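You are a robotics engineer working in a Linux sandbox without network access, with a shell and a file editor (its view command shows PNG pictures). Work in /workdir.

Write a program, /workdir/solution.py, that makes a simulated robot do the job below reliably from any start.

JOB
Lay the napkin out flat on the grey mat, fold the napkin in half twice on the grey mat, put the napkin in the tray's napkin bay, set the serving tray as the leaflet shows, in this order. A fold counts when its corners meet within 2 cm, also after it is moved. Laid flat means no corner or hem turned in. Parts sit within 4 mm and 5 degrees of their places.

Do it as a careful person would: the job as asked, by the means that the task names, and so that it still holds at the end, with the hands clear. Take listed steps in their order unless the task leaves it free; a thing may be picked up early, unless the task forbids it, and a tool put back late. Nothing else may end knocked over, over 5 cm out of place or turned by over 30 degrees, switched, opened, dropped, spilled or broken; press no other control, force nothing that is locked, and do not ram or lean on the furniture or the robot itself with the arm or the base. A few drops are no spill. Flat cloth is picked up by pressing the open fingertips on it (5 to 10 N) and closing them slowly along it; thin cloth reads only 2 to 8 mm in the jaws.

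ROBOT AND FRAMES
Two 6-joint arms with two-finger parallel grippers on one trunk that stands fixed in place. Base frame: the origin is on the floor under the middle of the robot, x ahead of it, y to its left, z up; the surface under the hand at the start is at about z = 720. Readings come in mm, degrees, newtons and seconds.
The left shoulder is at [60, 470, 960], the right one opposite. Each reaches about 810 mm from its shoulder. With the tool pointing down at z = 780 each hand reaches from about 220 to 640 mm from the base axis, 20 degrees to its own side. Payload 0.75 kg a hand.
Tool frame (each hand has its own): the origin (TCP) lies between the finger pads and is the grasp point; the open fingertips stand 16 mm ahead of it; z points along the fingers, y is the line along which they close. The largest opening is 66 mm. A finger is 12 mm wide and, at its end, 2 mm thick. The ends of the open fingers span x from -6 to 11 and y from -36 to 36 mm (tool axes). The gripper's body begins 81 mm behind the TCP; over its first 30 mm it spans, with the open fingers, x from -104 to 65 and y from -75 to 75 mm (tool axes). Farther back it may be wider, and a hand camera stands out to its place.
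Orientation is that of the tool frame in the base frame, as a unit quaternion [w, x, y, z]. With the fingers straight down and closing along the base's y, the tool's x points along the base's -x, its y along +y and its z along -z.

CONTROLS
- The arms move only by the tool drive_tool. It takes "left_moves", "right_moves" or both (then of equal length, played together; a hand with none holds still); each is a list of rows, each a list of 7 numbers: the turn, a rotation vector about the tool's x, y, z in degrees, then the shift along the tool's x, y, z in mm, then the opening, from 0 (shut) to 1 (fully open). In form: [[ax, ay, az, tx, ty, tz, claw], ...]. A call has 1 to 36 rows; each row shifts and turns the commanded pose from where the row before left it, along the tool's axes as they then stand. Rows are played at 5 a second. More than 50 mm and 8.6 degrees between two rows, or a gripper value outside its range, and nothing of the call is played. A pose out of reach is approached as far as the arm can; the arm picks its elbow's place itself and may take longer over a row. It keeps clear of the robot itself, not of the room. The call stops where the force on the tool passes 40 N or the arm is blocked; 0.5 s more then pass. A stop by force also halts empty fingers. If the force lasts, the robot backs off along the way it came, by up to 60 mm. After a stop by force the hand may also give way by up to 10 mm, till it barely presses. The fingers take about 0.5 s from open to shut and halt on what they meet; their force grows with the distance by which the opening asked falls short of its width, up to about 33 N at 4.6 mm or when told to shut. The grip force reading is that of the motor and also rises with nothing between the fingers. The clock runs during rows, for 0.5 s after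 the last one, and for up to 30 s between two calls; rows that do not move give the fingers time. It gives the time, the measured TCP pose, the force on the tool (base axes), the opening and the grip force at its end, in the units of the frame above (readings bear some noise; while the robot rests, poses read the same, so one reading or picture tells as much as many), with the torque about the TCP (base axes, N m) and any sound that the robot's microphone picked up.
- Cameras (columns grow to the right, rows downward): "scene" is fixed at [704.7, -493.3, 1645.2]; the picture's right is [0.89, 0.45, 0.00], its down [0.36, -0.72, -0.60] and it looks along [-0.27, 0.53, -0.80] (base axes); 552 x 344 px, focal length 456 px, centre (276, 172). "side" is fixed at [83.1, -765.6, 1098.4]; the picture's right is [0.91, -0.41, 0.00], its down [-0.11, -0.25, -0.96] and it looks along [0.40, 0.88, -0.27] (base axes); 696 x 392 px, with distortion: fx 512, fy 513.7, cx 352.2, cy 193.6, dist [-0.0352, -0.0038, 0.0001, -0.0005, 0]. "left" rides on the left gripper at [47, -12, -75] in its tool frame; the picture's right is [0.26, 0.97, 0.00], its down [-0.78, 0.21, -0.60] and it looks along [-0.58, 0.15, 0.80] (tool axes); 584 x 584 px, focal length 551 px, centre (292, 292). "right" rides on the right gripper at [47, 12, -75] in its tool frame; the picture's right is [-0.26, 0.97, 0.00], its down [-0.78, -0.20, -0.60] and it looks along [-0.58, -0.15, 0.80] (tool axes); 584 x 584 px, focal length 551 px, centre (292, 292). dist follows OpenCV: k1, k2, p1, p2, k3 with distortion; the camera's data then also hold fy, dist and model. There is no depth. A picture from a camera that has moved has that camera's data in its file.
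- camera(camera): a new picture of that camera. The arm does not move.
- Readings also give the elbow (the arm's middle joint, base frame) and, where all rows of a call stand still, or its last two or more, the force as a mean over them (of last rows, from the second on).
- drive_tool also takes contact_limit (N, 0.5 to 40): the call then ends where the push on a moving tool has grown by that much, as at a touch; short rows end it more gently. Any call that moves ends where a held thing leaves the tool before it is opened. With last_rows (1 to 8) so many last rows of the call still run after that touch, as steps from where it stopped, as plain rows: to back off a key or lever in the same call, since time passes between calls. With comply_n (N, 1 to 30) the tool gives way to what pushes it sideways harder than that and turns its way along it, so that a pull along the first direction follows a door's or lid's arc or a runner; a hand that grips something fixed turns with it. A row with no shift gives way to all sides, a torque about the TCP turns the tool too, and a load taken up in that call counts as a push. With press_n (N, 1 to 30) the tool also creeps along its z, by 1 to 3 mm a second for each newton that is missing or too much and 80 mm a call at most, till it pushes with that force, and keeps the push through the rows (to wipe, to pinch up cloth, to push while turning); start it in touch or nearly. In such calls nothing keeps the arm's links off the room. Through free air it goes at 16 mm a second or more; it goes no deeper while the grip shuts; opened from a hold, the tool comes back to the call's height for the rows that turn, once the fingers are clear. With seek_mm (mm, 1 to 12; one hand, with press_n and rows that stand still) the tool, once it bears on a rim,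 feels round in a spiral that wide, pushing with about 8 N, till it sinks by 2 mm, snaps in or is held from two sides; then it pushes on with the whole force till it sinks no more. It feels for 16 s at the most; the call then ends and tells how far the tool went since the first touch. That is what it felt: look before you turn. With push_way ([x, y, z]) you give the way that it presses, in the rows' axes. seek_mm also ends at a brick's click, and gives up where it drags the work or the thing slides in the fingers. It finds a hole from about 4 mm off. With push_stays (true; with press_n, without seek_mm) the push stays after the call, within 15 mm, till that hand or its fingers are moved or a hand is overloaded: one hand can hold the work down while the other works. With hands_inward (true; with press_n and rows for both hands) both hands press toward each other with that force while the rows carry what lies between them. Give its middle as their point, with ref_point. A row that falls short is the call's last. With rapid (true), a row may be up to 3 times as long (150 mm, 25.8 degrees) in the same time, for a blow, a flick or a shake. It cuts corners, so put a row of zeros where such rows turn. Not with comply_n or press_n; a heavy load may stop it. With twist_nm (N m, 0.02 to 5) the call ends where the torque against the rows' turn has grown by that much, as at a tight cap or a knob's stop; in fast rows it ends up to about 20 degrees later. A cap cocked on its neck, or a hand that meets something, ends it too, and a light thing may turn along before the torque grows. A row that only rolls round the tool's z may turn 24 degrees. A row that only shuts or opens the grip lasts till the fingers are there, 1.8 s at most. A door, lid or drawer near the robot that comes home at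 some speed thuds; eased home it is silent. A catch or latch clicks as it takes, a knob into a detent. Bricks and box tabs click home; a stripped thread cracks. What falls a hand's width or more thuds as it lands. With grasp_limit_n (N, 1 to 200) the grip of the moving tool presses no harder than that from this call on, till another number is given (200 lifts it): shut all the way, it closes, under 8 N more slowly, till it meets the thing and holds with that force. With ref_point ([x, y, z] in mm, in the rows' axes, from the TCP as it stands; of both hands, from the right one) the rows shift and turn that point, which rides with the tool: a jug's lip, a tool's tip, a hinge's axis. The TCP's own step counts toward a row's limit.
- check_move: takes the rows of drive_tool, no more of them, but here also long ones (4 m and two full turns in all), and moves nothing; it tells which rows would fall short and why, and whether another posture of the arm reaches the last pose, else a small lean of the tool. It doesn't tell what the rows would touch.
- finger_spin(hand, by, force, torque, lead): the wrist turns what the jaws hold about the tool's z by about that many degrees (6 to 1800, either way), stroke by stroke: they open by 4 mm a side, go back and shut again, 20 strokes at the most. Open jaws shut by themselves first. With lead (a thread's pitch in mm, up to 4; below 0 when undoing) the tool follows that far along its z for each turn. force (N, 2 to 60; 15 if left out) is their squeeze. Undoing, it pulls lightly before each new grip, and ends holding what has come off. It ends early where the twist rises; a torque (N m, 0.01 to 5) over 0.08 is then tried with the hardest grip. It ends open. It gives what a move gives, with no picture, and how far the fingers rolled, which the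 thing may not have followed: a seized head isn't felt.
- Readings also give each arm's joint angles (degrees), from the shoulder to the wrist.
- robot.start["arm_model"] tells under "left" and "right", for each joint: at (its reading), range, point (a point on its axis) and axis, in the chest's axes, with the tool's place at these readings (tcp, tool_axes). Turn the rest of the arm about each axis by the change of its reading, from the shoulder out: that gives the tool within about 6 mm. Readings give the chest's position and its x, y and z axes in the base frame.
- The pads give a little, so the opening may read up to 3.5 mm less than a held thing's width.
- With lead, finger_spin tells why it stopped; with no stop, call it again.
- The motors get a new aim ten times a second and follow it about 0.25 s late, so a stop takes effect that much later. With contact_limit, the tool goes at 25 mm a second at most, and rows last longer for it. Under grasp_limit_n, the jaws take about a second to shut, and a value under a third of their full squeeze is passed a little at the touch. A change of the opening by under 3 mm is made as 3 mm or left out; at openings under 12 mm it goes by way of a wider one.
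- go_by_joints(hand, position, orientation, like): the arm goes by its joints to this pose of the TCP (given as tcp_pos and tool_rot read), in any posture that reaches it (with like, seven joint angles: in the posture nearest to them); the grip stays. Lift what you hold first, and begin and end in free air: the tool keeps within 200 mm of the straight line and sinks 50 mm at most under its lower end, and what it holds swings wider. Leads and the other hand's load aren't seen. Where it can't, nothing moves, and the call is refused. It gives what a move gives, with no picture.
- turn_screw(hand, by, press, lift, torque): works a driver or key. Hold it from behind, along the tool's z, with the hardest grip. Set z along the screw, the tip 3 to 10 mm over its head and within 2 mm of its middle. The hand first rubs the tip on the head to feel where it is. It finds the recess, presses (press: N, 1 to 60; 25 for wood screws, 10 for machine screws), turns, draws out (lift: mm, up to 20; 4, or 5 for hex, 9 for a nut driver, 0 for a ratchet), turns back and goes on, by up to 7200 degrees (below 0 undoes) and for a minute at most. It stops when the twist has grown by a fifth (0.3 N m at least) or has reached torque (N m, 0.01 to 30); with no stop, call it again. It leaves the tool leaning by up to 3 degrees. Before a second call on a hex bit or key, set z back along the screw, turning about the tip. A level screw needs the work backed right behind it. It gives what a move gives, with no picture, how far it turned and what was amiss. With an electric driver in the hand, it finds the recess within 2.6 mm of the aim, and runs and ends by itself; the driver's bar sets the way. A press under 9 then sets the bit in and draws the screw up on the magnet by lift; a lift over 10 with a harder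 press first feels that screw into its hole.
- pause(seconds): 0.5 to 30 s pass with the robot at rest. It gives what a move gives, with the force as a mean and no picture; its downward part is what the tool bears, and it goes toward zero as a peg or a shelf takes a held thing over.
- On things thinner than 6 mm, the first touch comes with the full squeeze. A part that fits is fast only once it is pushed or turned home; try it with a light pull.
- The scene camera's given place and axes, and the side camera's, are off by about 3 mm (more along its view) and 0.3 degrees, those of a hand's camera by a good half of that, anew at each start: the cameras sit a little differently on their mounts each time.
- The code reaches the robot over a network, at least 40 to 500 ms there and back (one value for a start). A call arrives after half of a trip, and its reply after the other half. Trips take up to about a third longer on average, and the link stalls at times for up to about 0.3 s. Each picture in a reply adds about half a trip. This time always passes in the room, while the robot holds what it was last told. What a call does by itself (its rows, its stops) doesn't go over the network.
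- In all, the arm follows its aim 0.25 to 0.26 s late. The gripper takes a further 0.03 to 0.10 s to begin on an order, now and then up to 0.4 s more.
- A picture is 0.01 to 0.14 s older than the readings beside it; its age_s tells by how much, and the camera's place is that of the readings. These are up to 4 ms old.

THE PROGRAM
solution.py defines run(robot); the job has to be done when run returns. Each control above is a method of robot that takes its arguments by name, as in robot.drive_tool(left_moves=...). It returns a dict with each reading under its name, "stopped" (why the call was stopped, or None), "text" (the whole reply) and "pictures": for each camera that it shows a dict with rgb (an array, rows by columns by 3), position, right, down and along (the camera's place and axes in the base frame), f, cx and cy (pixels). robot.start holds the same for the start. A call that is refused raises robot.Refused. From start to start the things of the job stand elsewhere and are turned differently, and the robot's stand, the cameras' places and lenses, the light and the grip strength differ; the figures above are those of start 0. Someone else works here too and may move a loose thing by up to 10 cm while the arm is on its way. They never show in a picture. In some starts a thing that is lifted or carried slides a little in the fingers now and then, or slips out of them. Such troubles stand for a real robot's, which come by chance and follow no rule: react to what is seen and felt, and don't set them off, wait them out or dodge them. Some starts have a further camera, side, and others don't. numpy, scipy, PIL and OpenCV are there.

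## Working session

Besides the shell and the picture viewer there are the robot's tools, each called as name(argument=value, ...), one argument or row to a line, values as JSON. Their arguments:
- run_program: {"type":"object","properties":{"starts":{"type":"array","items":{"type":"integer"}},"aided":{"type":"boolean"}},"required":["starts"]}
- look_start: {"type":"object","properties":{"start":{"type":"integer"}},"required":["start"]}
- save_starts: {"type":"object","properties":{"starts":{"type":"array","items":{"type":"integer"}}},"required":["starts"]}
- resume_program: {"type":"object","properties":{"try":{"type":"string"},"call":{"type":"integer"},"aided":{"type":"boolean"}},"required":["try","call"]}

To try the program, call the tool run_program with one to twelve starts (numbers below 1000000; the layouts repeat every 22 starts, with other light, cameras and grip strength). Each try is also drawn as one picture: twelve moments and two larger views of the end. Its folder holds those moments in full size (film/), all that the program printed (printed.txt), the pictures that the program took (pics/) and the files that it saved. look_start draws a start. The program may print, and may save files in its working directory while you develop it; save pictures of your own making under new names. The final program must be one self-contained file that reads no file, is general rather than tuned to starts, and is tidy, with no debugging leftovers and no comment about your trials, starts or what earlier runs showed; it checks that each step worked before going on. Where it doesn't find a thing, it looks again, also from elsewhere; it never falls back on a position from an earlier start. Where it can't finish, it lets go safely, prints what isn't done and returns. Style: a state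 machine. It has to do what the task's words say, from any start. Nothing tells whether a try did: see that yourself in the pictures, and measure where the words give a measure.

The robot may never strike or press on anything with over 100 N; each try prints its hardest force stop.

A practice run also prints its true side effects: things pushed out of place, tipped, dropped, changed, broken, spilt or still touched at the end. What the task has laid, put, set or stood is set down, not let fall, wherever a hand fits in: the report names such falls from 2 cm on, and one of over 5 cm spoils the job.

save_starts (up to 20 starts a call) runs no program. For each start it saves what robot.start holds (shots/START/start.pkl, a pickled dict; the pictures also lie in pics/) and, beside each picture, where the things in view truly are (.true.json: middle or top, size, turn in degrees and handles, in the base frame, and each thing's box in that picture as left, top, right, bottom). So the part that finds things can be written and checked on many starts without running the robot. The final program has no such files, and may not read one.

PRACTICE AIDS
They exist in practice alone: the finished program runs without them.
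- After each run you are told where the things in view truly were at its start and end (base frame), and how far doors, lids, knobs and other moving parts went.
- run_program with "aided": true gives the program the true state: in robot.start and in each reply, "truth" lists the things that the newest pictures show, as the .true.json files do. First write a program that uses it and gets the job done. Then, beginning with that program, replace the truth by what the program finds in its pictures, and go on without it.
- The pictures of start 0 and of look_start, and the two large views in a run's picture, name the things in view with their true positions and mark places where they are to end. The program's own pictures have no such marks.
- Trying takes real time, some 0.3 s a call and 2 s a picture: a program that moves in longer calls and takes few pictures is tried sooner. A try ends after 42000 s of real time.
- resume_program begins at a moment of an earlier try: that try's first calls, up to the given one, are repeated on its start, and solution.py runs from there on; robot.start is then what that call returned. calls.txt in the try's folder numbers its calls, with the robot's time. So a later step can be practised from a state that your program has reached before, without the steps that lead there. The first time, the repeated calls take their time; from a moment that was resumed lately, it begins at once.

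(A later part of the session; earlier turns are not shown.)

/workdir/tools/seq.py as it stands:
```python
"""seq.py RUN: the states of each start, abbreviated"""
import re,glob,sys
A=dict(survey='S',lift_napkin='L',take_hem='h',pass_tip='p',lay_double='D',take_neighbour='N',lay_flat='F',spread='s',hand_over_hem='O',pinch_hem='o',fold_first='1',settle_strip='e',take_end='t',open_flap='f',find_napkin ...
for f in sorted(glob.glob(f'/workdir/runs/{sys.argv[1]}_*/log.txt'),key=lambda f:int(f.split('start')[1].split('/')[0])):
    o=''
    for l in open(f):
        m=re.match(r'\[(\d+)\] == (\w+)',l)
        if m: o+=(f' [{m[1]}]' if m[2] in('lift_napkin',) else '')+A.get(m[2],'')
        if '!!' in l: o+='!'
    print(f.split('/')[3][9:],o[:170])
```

```bash
cd /workdir && python3 tools/seq.py 216 2>&1 | cut -c1-700 && wc src/*.py
```

```text
98 S [29]LhphphDN! [114]LhphphphphDNFsOo1et!et!et2cfcfcWB
102 S [29]LhphphDNFsOo1et2cfcWBBP
106 S [29]LhDNFs! [220]LhDNFs! [515]LhDNFs
121 S [29]LhphphDNFsOo1et2cfcWBBP
125 S [29]LhDNFsOo1et!et2cfcW!cW!cWBP
129 S [29]LhDN! [66]LhphphphphDN! [200]LhDN! [241]LhphphDN! [319]LhphphDN! [401]L
132 S [29]LhDNFsOo1et2cfcWBP
144 S [29]LhphphDNFsOo1et2cfcWBBP
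148 S [29]LhDNFsOo1et!et2cfcW!cW!cW!cW!cW!cW!c! [426]Lhphphphph
162 S [29]LhDNFsOo1et2cfcWBP
167 S [29]LhphphDNFsOo1et2cWBP
171 S [29]LhDN! [70]LhphphDNFsOo1et!et!et!et!e! [370]LhDNFs
   675   4276  33101 src/a_core.py
    71    434   3563 src/b_calib.py
    99    500   4079 src/c_plan.py
   194   1344  11184 src/d_cloth_sight.py
   103    829   6284 src/e_part_sight.py
   568   3949  33053 src/f_cloth.py
   385   2764  21599 src/g_parts.py
   103    555   5574 src/h_job.py
   107    786   6590 src/z_dev.py
  2305  15437 125027 total
```

```bash
cd /workdir && cat src/f_cloth.py
```

```text
# ------------------------------------------------------ handling the napkin

CLOTH = TABLE + 1       # where the fingertips meet flat cloth


class NapkinSteps:
    """The states that take the napkin from a heap to the tray's bay. Each returns the next one."""

    def look_down(self, spot, height=500.0, level=CLOTH, beyond=-np.inf, wide=False):
        """See the lying napkin from above: all of it that lies to the left of beyond."""
        arm, spot, views = self.left, at(spot, TABLE), []
        spots = [spot + heading(arm.azimuth(spot) + side) * 100 for side in (-90, 90)] if wide else [spot]
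        while len(views) < len(spots):
            self.body.go(arm, arm.overlooking(spots[len(views)], height), speed=230)
            _D.tag = 'down'  #D
            views.append(self.body.view(arm))
            if len(views) == len(spots):
                napkin = Lying(views, level)
                hidden = napkin.hidden[napkin.hidden[:, 1] > beyond]
                if len(hidden) > 4 and len(views) < 6:
                    spots.append(at(hidden[np.argmax(norm(hidden[:, None] - spots).min(1))], TABLE))
        self.napkin_place = napkin.frame.middle
        nap('   seen', False); log('   views', len(views), 'share', round(napkin.share, 2), 'size', napkin.frame.size, 'yaw', round(napkin.frame.yaw, 1), 'at', napkin.frame.middle[:2])  #D
        return napkin

    def look_round(self, arm, grip, level, distance):
        """See the lower end of the hanging napkin from three sides."""
        target = at(grip, level)
        stops = {angle: arm.sighting(target - heading(arm.azimuth(target) + angle) * distance, target)
                 for angle in range(-80, 81, 5)}
        stops = {angle: stop for angle, stop in stops.items() if stop and (90 if level > 1000 else 240) < stop[0][0] < 560}
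        if not stops:
            raise Trouble("the hanging napkin cannot be looked at")
        least, most = min(stops) + 40, max(stops) - 40
        middle = np.clip(0, least, most) if least < most else (least + most) / 2
        views = []
        for angle in (middle - 40, middle, middle + 40):
            self.body.go(arm, stops[min(stops, key=lambda other: abs(other - angle))], speed=240)
            _D.tag = 'round!'  #D
            views.append(self.body.view(arm))
        hanging = Hanging(views, grip)
        nap('   hang', False); log('   grip', grip, 'tip', hanging.tip, hanging.sure)  #D
        return hanging

    def rest(self, arm):
        return arm.aim((260, 300 * arm.side, 1050), 30, opening=JAW)

    def find_napkin(self):
        """Look for the napkin all over the table."""
        views = []
        for arm, ys in ((self.right, (-250, -50)), (self.left, (100, 350, 620))):
            self.body.go_both([self.rest(self.left)], [self.rest(self.right)], speed=230)
            for y in ys:
                self.body.go(arm, arm.overlooking(np.array([430, y, TABLE]), 500), speed=230)
                views.append(self.body.view(arm))
        self.napkin_place = Lying(views, TABLE + 15).frame.middle
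        return "lift_napkin"

    def lift_napkin(self):
        """Pinch the napkin where it sticks out farthest, which is at a corner or near one."""
        body, left = self.body, self.left
        self.visits.clear()
        body.go(self.right, self.rest(self.right), speed=230)
        napkin = self.look_down(self.napkin_place, 420, BAY_FLOOR + 3)
        middle = napkin.points.mean(0)
        spots = napkin.points[napkin.depth(napkin.points) > (16 if self.tray.margin(middle) > 0 else 28)]
        awkward = ((self.bay.margin(spots) < 32) & (self.tray.margin(spots) > -40) | (spots[:, 0] < 250)
                   | (norm((spots - left.shoulder)[:, :2]) > 650) | (norm(spots - self.missed) < 40))
        scores = (norm(spots - middle) if self.wanted is None else -norm(spots - self.wanted)) - 1000 * awkward
        spot = spots[scores.argmax()]
        if napkin.share > 0.6:
            # Held a little beside a corner, the napkin hangs with its side corners apart.
            spot = spots[np.argmax(scores - 1000 * (norm(spots - spot) < 25))]
        floor = BAY_FLOOR if self.bay.margin(spot) > 0 else TRAY_TOP if self.tray.margin(spot) > 0 else TABLE
        spot = self.missed = at(spot, floor + 1)
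        body.pinch(left, spot, left.standing(spot, left.handy(spot, bearing(spot - middle), 50)), 40 if floor > TABLE else 58, within=5)
        self.missed, self.wanted = np.zeros(3), None
        body.go(left, left.aim(at(spot, TABLE + 120), 15), left.aim(at(middle, TABLE + 450), 60))
        self.napkin_place = np.array([360.0, 100.0, TABLE])
        return "take_hem"

    def hands(self):
        """The hand that holds the napkin, and the other one."""
        for arm in self.body.arms:
            if arm.holds:
                return arm, self.body.other(arm)
        raise Trouble("the napkin slipped from the hand")

    def hang_up(self, holder, taker):
        """Hold the napkin so that its tip hangs before the other hand's camera, and see it there."""
        high = np.array([320.0, 130.0 * holder.side, 1400.0 if holder is self.left else 1560.0])
        self.body.move({holder: [holder.aim(high, 80)], taker: [self.rest(taker)]})
        for _ in range(2):
            try:
                hanging = self.look_round(taker, holder.place, 1100, 340)
                rise = min(1100 - hanging.tip[2], 1570 - high[2])
                if abs(rise) < 50 and hanging.sure:
                    return hanging
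            except Trouble:
                rise = -150
            high = high + rise * UP
            self.body.go(holder, holder.aim(high, 80))
        return self.look_round(taker, holder.place, 1110, 340)

    def pass_tip(self):
        """Let the napkin hang from one hand, and take its lowest tip, a corner, with the other."""
        body, (holder, taker) = self.body, self.hands()
        hanging, side = self.hang_up(holder, taker), holder.side
        spot = hanging.tip + np.clip(hanging.section(15)[0] - hanging.tip, -8, 15) * [0.7, 0.7, 1]
        half = hanging.section(27)[1]
        R = min((taker.nearest_attitude(spot - 25 * UP, 155, roll) for roll in (0, -30, 30, -55, 55)),
                key=lambda axes: max(abs(axes[:, 1] @ half), 12))
        log('   half', half, 'across', round(abs(R[:, 1] @ half)))  #D
        self.close_on(taker, spot - R[:, 2] * 3, R, R[:, 2] * 60 + 10 * UP)
        length, low, high = holder.place[2] - taker.place[2], taker.place, np.array([340.0, 40.0 * side, 1410.0])
        body.move({holder: [holder.aim(low + length * np.array([0, 0.65 * side, 0.4]), 60),
                            holder.aim(high + length * np.array([0, 0.6 * side, -0.55]), 50)],
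                   taker: [taker.aim(low + [0, -20 * side, 40], 110), taker.aim(high, 90)]})
        body.grip(holder, JAW)
        body.go(holder, holder.aim(holder.place + [-30, 100 * side, -60], 50))
        return "take_hem"

    def close_on(self, arm, grip, R, way):
        """Come along a way to hanging cloth and close on it."""
        lean, roll, side = arm.stance(grip, R)
        before = (grip - way, R if arm.reaches(grip - way, R) else arm.nearest_attitude(grip - way, lean, roll, side), JAW)
        self.body.go(arm, before)
        _D.tag = 'near!'; self.body.view(arm)  #D
        self.body.go(arm, (grip - unit(way) * 6, R, JAW), speed=120)
        self.body.settle(arm, grip, within=3)
        _D.tag = 'at!'; self.body.view(arm)  #D
        self.body.grip(arm, 0, 2)
        show(arm, '   closed')  #D
        if not arm.holds:
            self.body.go(arm, before)
            raise Trouble("the fingers missed the hanging napkin")

    def take_hem(self):
        """With one corner in the left hand, take a hem close to the opposite corner, where it hangs singly."""
        left, right = self.left, self.right
        if self.hands()[0] is right:
            return "pass_tip"
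        self.body.go(left, left.aim((340, 40, 1460), 90))
        try:
            hanging = self.look_round(right, left.place, 980, 290)
        except Trouble:
            return "pass_tip"
        if left.place[2] - hanging.tip[2] < 1.17 * NAPKIN:
            return "pass_tip"
        middle, half = hanging.section(48)
        options = []
        for hem in (middle + half, middle - half):
            for off in range(-40, 41, 10):
                for lean in (115, 100, 85, 70):
                    yaw = bearing(middle - hem) + off
                    R = facing(yaw, lean)
                    grip = hanging.tip + (hem - hanging.tip) * 0.5 + R[:, 2] * 4
                    if right.reaches(grip, R) and right.reaches(grip - R[:, 2] * 70, R):
                        awkward = max(0, abs(wrap(yaw - right.azimuth(grip) - 10)) - 30)
                        options.append((abs(off) + 0.5 * (115 - lean) + 0.6 * awkward, grip, R))
        if not options:
            raise Trouble("no hem of the hanging napkin is within reach")
        _, grip, R = min(options, key=lambda option: option[0])
        log('   section', middle, half, 'grip', grip, 'yaw', round(bearing(R[:, 2])))  #D
        self.close_on(right, grip, R, R[:, 2] * 70)
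        return "lay_double"

    def lay_double(self):
        """Lay the napkin down doubled on a slant, which leaves a neighbour of the right hand's corner bare."""
        body, left, right = self.body, self.left, self.right
        chord = min(norm(left.place - right.place), 456)
        radius = 765 + np.clip(0.75 * (self.mat.middle[1] - 520), -120, 0)
        low = np.array([330.0, 20.0, 1020.0])
        lefts = [left.aim(low + (chord - 15) * unit([0.1, 0.4, 0.9]), 80),
                 left.aim(low + [0, 40, 10] + (chord - 15) * unit([0.2, 0.9, 0.5]), 50, -50)]
        rights = [right.rolled(low, 130, -80), right.rolled(low + [0, 40, 10], 110, -90)]
        for azimuth, height, slack in ((72, 315, 8), (68.5, 265, 8), (61, 140, 8), (57, 45, 36)):
            way = heading(azimuth)
            lefts.append(left.aim(at(right.shoulder + way * (radius + chord - slack), TABLE + height), 0, azimuth - 180))
            rights.append(right.rolled(at(right.shoulder + way * radius, TABLE + max(height, 180)), 70, -90))
        body.go_both(lefts[:3], rights[:3], speed=170)
        body.wait(0.5)
        nap('hung')  #D
        body.go_both(lefts[3:], rights[3:], speed=130)
        if not left.holds or not right.holds:
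            raise Trouble("the napkin slipped from a hand")
        self.bare_side = bearing(left.tips - right.tips) + 118
        body.grip(left, JAW, 2)
        body.go(left, left.aim(left.place + [0, 30, 120]))
        return "take_neighbour"

    def take_neighbour(self):
        body, left, right = self.body, self.left, self.right
        napkin = self.look_down(right.tips + heading(self.bare_side - 63) * 240, 400, beyond=np.inf)
        corner, hems, cut = napkin.corner(self.bare_side)
        held, free = sorted(hems, key=lambda hem: -hem @ unit(right.tips - corner))
        log('   corner', corner, 'cut', round(cut), 'apart', round(norm(corner - right.tips)), 'held', round(bearing(held)), round(bearing(right.tips - corner)))  #D
        spot = corner + free * 33 + held * 14
        if (cut > 26.5 or not 0.55 < norm(corner - right.tips) / NAPKIN < 1.1 or self.tray.margin(spot) > -32
                or held @ unit(at(right.tips - corner, 0)) < 0.9):
            self.wanted = corner + heading(self.bare_side - 30) * 150
            raise Trouble("no neighbouring corner lies bare")
        try:
            body.pinch(left, spot, left.standing(spot, bearing(held)), 40, within=4)
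        except Trouble:
            spot = spot + free * 8 + held * 6
            body.pinch(left, spot, left.standing(spot, bearing(held)), 50, within=4)
        body.go(left, left.aim(left.place + 80 * UP + 20 * held, 0, bearing(held)), speed=120)
        return "lay_flat"

    def lay_flat(self):
        """Hold the napkin up by two neighbouring corners and draw it down toward the robot."""
        body, left, right = self.body, self.left, self.right
        far, near = right.within_reach(min(645, self.mat.middle[0] + 150), 768), right.within_reach(312, 686)
        back = unit(at(far - near, 0))
        across = np.cross(UP, back)

        def pair(p, lean, roll, drop=0.0):
            return left.aim(p + across * 335 - drop * UP, 0, bearing(-across)), right.rolled(p, lean, roll)

        high = pair(far + 400 * UP, 70, -165)
        body.go_both([left.aim((520, 450, 1080), 0, -100), high[0]], [right.rolled((500, 120, 1100), 70, -130), high[1]], speed=170)
        body.wait(1.5)
        nap('curtain')  #D
        body.go_both(*zip(pair(far - back * 22 + 370 * UP, 70, -165), pair((far + near) / 2 + 200 * UP, 60, -160),
                          pair(near + back * 52 + 72 * UP, 48, -150, 15), pair(near + 42 * UP, 40, -150, 2)), speed=150)
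        nap('laid')  #D
        if not left.holds or not right.holds:
            raise Trouble("the napkin slipped from a hand")
        body.grip(right, 30, 2)
        body.go(right, (right.place - right.pose[1][:, 2] * 90 - back * 20, None, None))
        body.smooth_out(left, back * 14)
        body.go(right, self.rest(right), speed=230)
        self.napkin_place = near + (back + across) * NAPKIN / 2
        return "spread"

    def clearance(self, outline):
        """How far an outline keeps inside the mat and off the tray."""
        return np.minimum(self.mat.margin(outline), -self.tray.margin(outline)).min(-1)

    def pressable(self, spots):
        return (self.tray.margin(spots) < -45) & (norm((spots - self.left.shoulder)[..., :2]) < 640) & (spots[..., 0] > 235)

    def shift(self, napkin, size, cost):
        """Slide the napkin by that spot and way which bring it to the frame of least cost; it turns as it trails the fingers."""
        frame = napkin.frame
        spots = napkin.points[np.abs(napkin.depth(napkin.points) - 32) < CELL]
        spots = spots[self.pressable(spots)]
        if not len(spots):
            raise Trouble("the napkin cannot be slid from where it lies")
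        spots = spots[np.unique(bearing(spots - frame.middle) // 9, return_index=True)[1], None, None]
        lever, lead = norm(spots - frame.middle), bearing(spots - frame.middle)
        skew, run = np.arange(-56.0, 57, 4)[:, None], np.arange(20.0, 330, 8)
        trail = lever + frame.size @ frame.size / 12 / lever
        turned = skew - 2 * np.degrees(np.arctan(np.tan(np.radians(skew) / 2) * np.exp(-run / trail)))
        goals = spots + heading(lead + skew) * run[:, None]
        ends = Frame(goals - heading(lead + turned) * lever[..., None], frame.yaw + turned, size)
        costs = cost(ends) + 0.02 * run + 0.006 * skew ** 2 + 1e4 * ~self.pressable(goals)
        best = np.unravel_index(costs.argmin(), costs.shape)
        log('   shift', spots[best[0], 0, 0], goals[best], 'skew', skew[best[1]], 'to', ends.middle[best], round(ends.yaw[best]))  #D
        self.body.slide(self.left, spots[best[0], 0, 0], goals[best], turned[best])
< truncated lines 264-318 >
... and ears[worst] < 4:
                ears[worst] += 1
                out = -unit(hems[worst].sum(0))
                log('   ear', worst, ears[worst])  #D
                if ears[worst] % 2:
                    self.body.wipe(self.left, corners[worst] - out * (2 * cuts[worst] + 20), out)
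                else:
                    self.turn_out(corners[worst], out, cuts[worst])
            elif tugs < 3 and not open_wide:
                tugs, worst = tugs + 1, np.argmax(cuts + np.maximum(lacks, np.roll(lacks, -1)).clip(0))
                self.pull(napkin, unit(napkin.frame.middle - corners[worst]) * 80)
            else:
                break
        raise Trouble("the napkin does not lie flat")

    def pinch_middle(self, spot, across, R, flat=True):
        """Pinch the napkin close by a spot on its middle line, which has a red stripe on one side and a light one on the other."""
        body, left = self.body, self.left
        if flat:
            body.go(left, (spot - R[:, 2] * TIP + 50 * UP, R, JAW), speed=180)
            _D.tag = 'line!'  #D
            red = red_stripe(body.view(left), spot + UP, across)
            self.red_side = self.red_side or np.sign(red)
            log('   line off', round(wrap(red - self.red_side * CHECK / 4, CHECK), 1))  #D
            spot = spot + across * wrap(red - self.red_side * CHECK / 4, CHECK)
        body.pinch(left, spot, R, 40 if flat else 50, within=1.5)
        nap('pinched')  #D

    def hand_over_hem(self):
        """Pinch the middle of the right hem and give it, doubled, to the right hand."""
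        body, left, right, corners = self.body, self.left, self.right, self.flat.corners()[0]
        hem = corners[:2].mean(0)
        crease = self.crease = unit(corners[2:].mean(0) - hem)
        yaw, spot, self.red_side = bearing(crease), hem + crease * 14, None
        self.pinch_middle(spot, np.cross(crease, UP), left.standing(spot, yaw - 180, 15))
        meeting = next(p for p in spot - np.outer(range(4, 500, 2), crease) if norm((p - right.shoulder)[:2]) < 766)
        raised, R = at(meeting, TABLE + 210), left.pose[1]
        grip, level, _ = right.pointing(raised - 22 * UP, yaw, 76)
        body.go_both([left.poised(at(spot, TABLE + 105), R), left.poised(at(spot, raised[2]), R), left.poised(raised, facing(yaw - 180, 35))],
                     [(grip - level[:, 2] * gap, level, JAW) for gap in (170, 140, 100)], speed=110)
        body.settle(left, raised - left.pose[1][:, 2] * TIP, tries=1)
        nap('offered')  #D
        self.close_on(right, left.tips - 20 * UP - level[:, 2] * 3, level, level[:, 2] * 85)
        body.grip(left, 40, 2)
        body.go(left, (left.place + crease * 40 + 60 * UP, None, JAW))
        return "pinch_hem"

    def pinch_hem(self):
        """Pinch the middle of the left hem too; a pleat in it is first drawn out by a corner."""
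        left, right = self.left, self.right
        for pulls in range(4):
            napkin = self.look_down(right.tips + self.crease * 250, beyond=right.tips[1] + 220)
            hem = napkin.hem(bearing(self.crease))
            lack, middle = NAPKIN - len(hem), len(hem) // 2
            log('   corners', hem[0], hem[-1], len(hem))  #D
            if lack > 150:
                break
            if abs(lack) < 16:
                ways = unit(hem[[middle - 50, middle + 10]] - hem[[middle - 10, middle + 50]])
                across = unit(ways.sum(0))
                spot = hem[middle] + np.cross(across, UP) * 17
                self.pinch_middle(spot, across, left.standing(spot, bearing(across) + 90), flat=ways[0] @ ways[1] > 0.97)
                return "fold_first"
            outs = unit(hem[[0, -1]] - hem[[-1, 0]])
            spots = np.array([hem[end * 34] + np.cross(unit(hem[end] - hem[end * 70]), UP) * 30 * end for end in (1, -1)])
            goals = spots + (outs + self.crease * 0.3) * (lack + 25)
            free = np.flatnonzero(self.pressable(spots) & self.pressable(goals))
            if pulls == 3 or lack < 0 or not len(free):
                break
            end = free[pulls % len(free)]
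            self.body.slide(left, spots[end], goals[end])
        raise Trouble("the left hem does not lie open")

    def fold_first(self):
        """Lift the napkin by the line between the hands and draw it down taut, so that the halves lie on each other."""
        body, left, right = self.body, self.left, self.right
        far, near = right.within_reach(575, 762), right.within_reach(338, 712)
        way, span, rise = unit(near - far), NAPKIN - 55, 10
        crease = np.cross(way, UP)
        R = turn(0, 0, wrap(bearing(crease) - bearing(left.pose[1][:, 1]) + 90, 180)) @ left.pose[1]

        def pair(share, height):
            grip = at(far + (near - far) * share, TABLE + height)
            lean = np.interp(height, (34, 56, 80), (50, 60, 72))
            ahead = span + TIP * np.sin(np.radians(lean))
            return left.poised(grip + crease * ahead + rise * UP, R), right.pointing(grip, bearing(crease), lean)

        level = right.tips + unit(at(left.tips - right.tips, 0)) * span + rise * UP
        body.go(left, left.poised(level, left.pose[1]), speed=130)
        body.go_both([left.poised(at(level, TABLE + 205 + rise), left.pose[1]), pair(0.0, 205)[0]],
                     [right.pointing(at(right.place, TABLE + 205), bearing(self.crease), 72), pair(0.0, 205)[1]], speed=130)
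        body.wait(1.0)
        nap('hang'); log('   span', round(norm(left.tips - right.tips)), round(span), left.force, right.force, left.width, right.width)  #D
        body.go_both(*zip(*[pair(*key) for key in ((0.05, 165), (0.25, 140), (0.55, 110), (0.8, 70), (1.0, 36))]), speed=100)
        nap('laid')  #D
        if not left.holds or not right.holds:
            raise Trouble("the napkin slipped from a hand")
        body.grip(right, 30, 2)
        body.go(right, (right.place - right.pose[1][:, 2] * 70 + 30 * UP, right.pose[1], None), speed=150)
        body.go(right, self.rest(right), speed=230)
        nap('free')  #D
        body.go(left, left.poised(at(left.tips + way * 20, TABLE + 16), left.pose[1]), speed=80)
        body.let_go(left, way * 15)
        self.napkin_place, self.napkin_yaw = near + crease * NAPKIN / 2 - way * NAPKIN / 4, bearing(-way)
        return "settle_strip"

    def look_at_folded(self, size):
        """See the folded napkin, whose frame has its x axis pointing away from the last fold, and check its size."""
        napkin = self.look_down(self.napkin_place, 480, wide=size[1] > 300)
        frame = napkin.align(self.napkin_yaw)
        self.napkin_yaw = frame.yaw
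        if np.abs(frame.size - size).max() > 40:
            raise Trouble("the fold is not straight")
        return napkin

    def strip_room(self, frame):
        """How much room is to spare, at the tightest place, for folding the strip where it lies."""
        shoulder = at(self.left.shoulder, TABLE)
        return np.min([self.clearance(frame.outline) - 6, -self.tray.margin(frame.place(45, -NAPKIN / 2)) - 62,
                       568 - norm(frame.place(45, -NAPKIN / 2 - 150) - shoulder),
                       625 - norm(frame.place(45, NAPKIN / 2 + 120) - shoulder), frame.place(-NAPKIN / 4, 150)[..., 0] - 310], 0)

    def settle_strip(self):
        """Slide the folded strip wholly onto the mat, to where the hand can fold it."""
        for _ in range(5):
            self.strip = self.look_at_folded((NAPKIN / 2, NAPKIN))
            log('   room', round(self.strip_room(self.strip.frame)))  #D
            if self.strip_room(self.strip.frame) > 0:
                return "take_end"
            self.shift(self.strip, (NAPKIN / 2, NAPKIN), lambda frame: -2 * np.minimum(self.strip_room(frame), 22))
        raise Trouble("the folded strip cannot be brought onto the mat")

    def take_end(self):
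        """Raise an arch in the strip's right end and close on both layers of it."""
        body, left, corners = self.body, self.left, self.strip.corners()[0]
        way = unit(corners[2:].sum(0) - corners[:2].sum(0))
        side = np.cross(way, UP)
        rel('start', way)  #D
        end = corners[:2].mean(0) + side * 42
        R = left.standing(end + way * 26, bearing(way))
        self.level = body.arch(left, end + way * 26, R)
        body.go(left, (left.place + 55 * UP - way * 25 + side * 12, R, JAW))
        _D.tag = 'arch!'  #D
        mouth = arch_mouth(body.view(left), at(end + side * 8, TABLE), way) + side * 2.5
        body.scoop(left, at(mouth, self.level + 1.5), way, 10)
        body.check_grip(left, 1.75, -way * 25)
        self.fold = mouth, way, (corners[2:].mean(0) - mouth) @ way
        return "fold_second"

    def fold_second(self):
        """Carry the strip's right end over onto its left one."""
        body, left, (mouth, way, length) = self.body, self.left, self.fold

        def stop(run, height, pitch):
            return left.poised(at(mouth + way * run + np.cross(way, UP) * run / 100, TABLE + height), facing(bearing(way) - 90, 0, pitch))

        body.go(left, stop(25, 40, 36), speed=100); pic(body, left, 'lifted')  #D
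        keys = (75, 75, 20), (190, 175, 0), (250, 135, -15), (308, 72, -30)
        body.go(left, *[stop(*key) for key in keys], speed=100)
        pic(body, left, 'nearly')  #D
        body.trace(left, [stop(*key)[:2] for key in np.linspace(keys[-1], (length - 16, 18, -34), 7)[1:]])
        nap('laid2'); rel('laid', way); log('   tips', round((left.tips - mouth) @ way - length), round((left.tips - mouth) @ np.cross(way, UP)), round(left.tips[2]), round(length))  #D
        pic(body, left, 'landed')  #D
        body.let_go(left, way * 25)
        self.napkin_place, self.napkin_yaw = self.strip.frame.middle + way * NAPKIN / 4, bearing(way)
        self.flaps = 0
        return "check_square"

    def look_at_square(self, level):
        """See the twice folded napkin from three sides; returns its frame and its heights on a grid from its inmost corner."""
        left, views = self.left, []
        out = heading(left.azimuth(self.napkin_place))
        for back, aside in ((60, -60), (160, 0), (60, 60)):
            eyes = [self.napkin_place + 350 * UP - out * (back + more) + np.cross(UP, out) * aside for more in range(0, 300, 20)]
            stops = filter(None, (left.sighting(eye, self.napkin_place, bearing(out)) for eye in eyes))
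            self.body.go(left, next(stops, None) or left.overlooking(self.napkin_place, 400), speed=230)
            _D.tag = 'stereo'  #D
            views.append(self.body.view(left))
        self.square = Lying(views, level + 5)
        frame = self.square.align(self.napkin_yaw)
        self.napkin_place, self.napkin_yaw = frame.middle, frame.yaw
        steps = np.arange(0, NAPKIN / 2, CELL)
        nap('square', False); rel('end', heading(frame.yaw)); log('   frame', frame.middle, frame.size, round(frame.yaw))  #D
        return frame, relief(views, frame.place(steps - frame.size[0] / 2, frame.size[1] / 2 - steps[:, None], level))

    def check_square(self):
        """Check that the halves lie flat on each other; the corner that was not held may lie turned back on top."""
        frame, heights = self.look_at_square(TABLE)
        steps = np.arange(len(heights)) * CELL
        rise = (heights - np.minimum.accumulate(np.where(steps > 24, heights, np.inf), 1))[:, steps < 110]
        raised = (rise.max(1) > 7) & (steps < 168)
        row = np.flatnonzero(~raised & (steps >= 90))[0] - 13
        if steps[row] > 64 and self.flaps < 3:
            crest = rise[row].argmax()
            edge = np.flatnonzero(rise[row, :crest] < rise[row, crest] / 2)[-1]
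            self.flap = steps[edge], steps[row], heights[row, crest] - rise[row, crest]
            log('   flap', np.array(self.flap), heights[row, 10:55].astype(int).tolist())  #D
            return "open_flap"
        log('   inside', np.percentile(heights[15:-8, 25:-8], (50, 90, 98)))  #D
        return "stow"

    def open_flap(self):
        """Take the turned corner by its hem and lay it out."""
        body, left, frame, (u, v, base) = self.body, self.left, self.square.frame, self.flap
        self.flaps += 1

        def place(u, v, height):
            return frame.place(u - frame.size[0] / 2, frame.size[1] / 2 - v, TABLE + height)

        body.nip(left, place(u + 11, v - 3, base + 3), facing(frame.yaw - 72, 0, 6), 44)
        first, last = np.array([u + 11, v - 3, base + 3, 18, 6]), np.array([np.hypot(u, v) + 0.75 * (u - 56), 24, 14, 88, -42])
        arc = np.array([10, 6, V('k', 0.36, 0.55, 0.55, 0.36) * norm((last - first)[:2]), 0, 0])
        keys = [first + (last - first) * (1 - np.cos(angle)) / 2 + arc * np.sin(angle) for angle in np.linspace(0, np.pi, 13)[1:]]
        body.trace(left, [left.poised(place(*key[:3]), facing(frame.yaw - 90 + key[3], 0, key[4]))[:2] for key in keys])
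        pic(body, left, 'opened'); log('   arc', round(arc[2]), 'end', left.tips - place(*last[:3]))  #D
        nap('laid3')  #D
        body.let_go(left, heading(frame.yaw + 90) * 25)
        return "check_square"

    def stow(self):
        """Take the folded napkin by its fold and draw it over the tray's rim into the bay, as far as the hand reaches."""
        body, left, frame, bay = self.body, self.left, self.square.frame, self.bay
        edge, way = frame.place(-frame.size[0] / 2, 0, self.level), heading(frame.yaw)
        body.scoop(left, edge + UP, way, 14)
        body.check_grip(left)
        nap('pinched3'); rel('pinched', way)  #D
        ys = np.arange(min(bay.own(edge)[1] - 60, 250), -91, -5)
        last = ys[norm((bay.place(0, ys) - left.shoulder)[:, :2]) < 672][-1]
        stops = [left.poised(at(edge - way * 10, TABLE + 55), facing(frame.yaw - 90, 0, 30))]
        stops += [left.poised(bay.place(0, y, TABLE + height), facing(bay.yaw, 0, 25))
                  for y, height in ((ys[0], 62), (135, 68), ((135 + last) / 2, 58), (last, 24))]
        body.go(left, *stops, speed=90)
        nap('in')  #D
        body.let_go(left)
        self.napkin_place, self.napkin_yaw, self.nudges = bay.place(0, last + 85), bay.yaw + 90, 0
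        return "check_bay"

    def check_bay(self):
        """Slide the napkin until it lies wholly in the bay."""
        body, bay = self.body, self.bay
        frame, heights = self.look_at_square(BAY_FLOOR)
        log('   bay margin', round(bay.margin(self.square.outline).min()), bay.own(frame.middle), round(frame.yaw - 90 - bay.yaw), np.percentile(heights[15:-8, 25:-8], (50, 90, 98)))  #D
        if bay.margin(self.square.outline).min() > 3 or self.nudges > 3:
            return "find_parts"
        way = bay.middle - frame.middle
        spot = frame.middle + unit(way) * 52 + (BAY_FLOOR + 2 - TABLE) * UP
        arm, self.nudges = self.nearest_arm(spot + way), self.nudges + 1
        body.go(body.other(arm), self.rest(body.other(arm)), speed=230)
        body.slide(arm, spot, spot + way)
        body.go(arm, self.rest(arm), speed=230)
        return "check_bay"
```

```bash
cd /workdir && sed -n 262,320p src/f_cloth.py
```

```text
        log('   shift', spots[best[0], 0, 0], goals[best], 'skew', skew[best[1]], 'to', ends.middle[best], round(ends.yaw[best]))  #D
        self.body.slide(self.left, spots[best[0], 0, 0], goals[best], turned[best])
        self.napkin_place, self.napkin_yaw = ends.middle[best], ends.yaw[best]

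    def pull(self, napkin, way, moved=0.0):
        """Slide the napkin straight that way by its leading edge."""
        way, middle = at(way, 0), napkin.points.mean(0) + moved
        spots = napkin.points[napkin.depth(napkin.points) > 30] + moved
        spots = spots[self.pressable(spots) & self.pressable(spots + way)]
        if not len(spots):
            raise Trouble("the napkin cannot be slid from where it lies")
        spot = spots[np.argmax((spots - middle) @ way - 2 * norm(np.cross(spots - middle, way)))]
        log('   pull', spot, way)  #D
        self.body.slide(self.left, spot, spot + way)
        self.napkin_place = napkin.frame.middle + moved + way

    def flat_cost(self, frame):
        """The open napkin should lie clear on the mat, and close to the right arm."""
        return 0.07 * norm(frame.middle - self.right.shoulder) - np.minimum(self.clearance(frame.outline), 24) \
            + np.maximum(240 - frame.corners[..., 0].min(-1), 0)

    def turn_out(self, corner, out, cut):
        """Lift a corner that lies tucked under, and set it down tip first."""
        body, left = self.body, self.left
        spot = corner - out * (2 * cut + 14)
        R = left.standing(spot, left.handy(spot, bearing(out)))
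        body.pinch(left, spot, R, 50, within=4)
        body.go(left, left.poised(spot + out * 20 + 45 * UP, turn(np.cross(out, UP) * 25) @ R), speed=100)
        nap('ear'); pic(body, left, 'ear')  #D
        body.go(left, left.poised(spot + out * 12 + 24 * UP, R), speed=100)
        body.smooth_out(left, -out * 20)

    def spread(self):
        """Slide the napkin onto the mat and work out its ripples and turned corners."""
        tugs = stretches = 0
        ears = np.zeros(4, int)
        for _ in range(16):
            napkin = self.look_down(self.napkin_place, wide=True)
            if napkin.share < (0.84 if tugs else 0.7):
                raise Trouble("the napkin does not lie open")
            if self.clearance(napkin.outline) < 6:
                self.shift(napkin, (NAPKIN, NAPKIN), self.flat_cost)
                continue
            corners, hems, cuts = napkin.corners()
            lacks = NAPKIN - norm(corners - np.roll(corners, 1, 0))
            short, long = sorted(corners[2:] - corners[:2], key=norm)
            log('   sides', NAPKIN - lacks, 'cuts', np.round(cuts), 'diagonals', round(norm(short)), round(norm(long)))  #D
            open_wide, worst = napkin.share > 0.94 and lacks.max() < 12, cuts.argmax()
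            if cuts.max() < 13 and norm(long) - norm(short) > 10 and stretches < 2:
                # Ripples shorten one diagonal; they are drawn out from both of its ends.
                stretches, way = stretches + 1, unit(short) * 50
                self.pull(napkin, way)
                self.pull(napkin, -way, moved=way)
            elif open_wide and cuts.max() < 13:
                self.flat = napkin
                return "hand_over_hem"
            elif open_wide and ears[worst] < 4:
                ears[worst] += 1
                out = -unit(hems[worst].sum(0))
```

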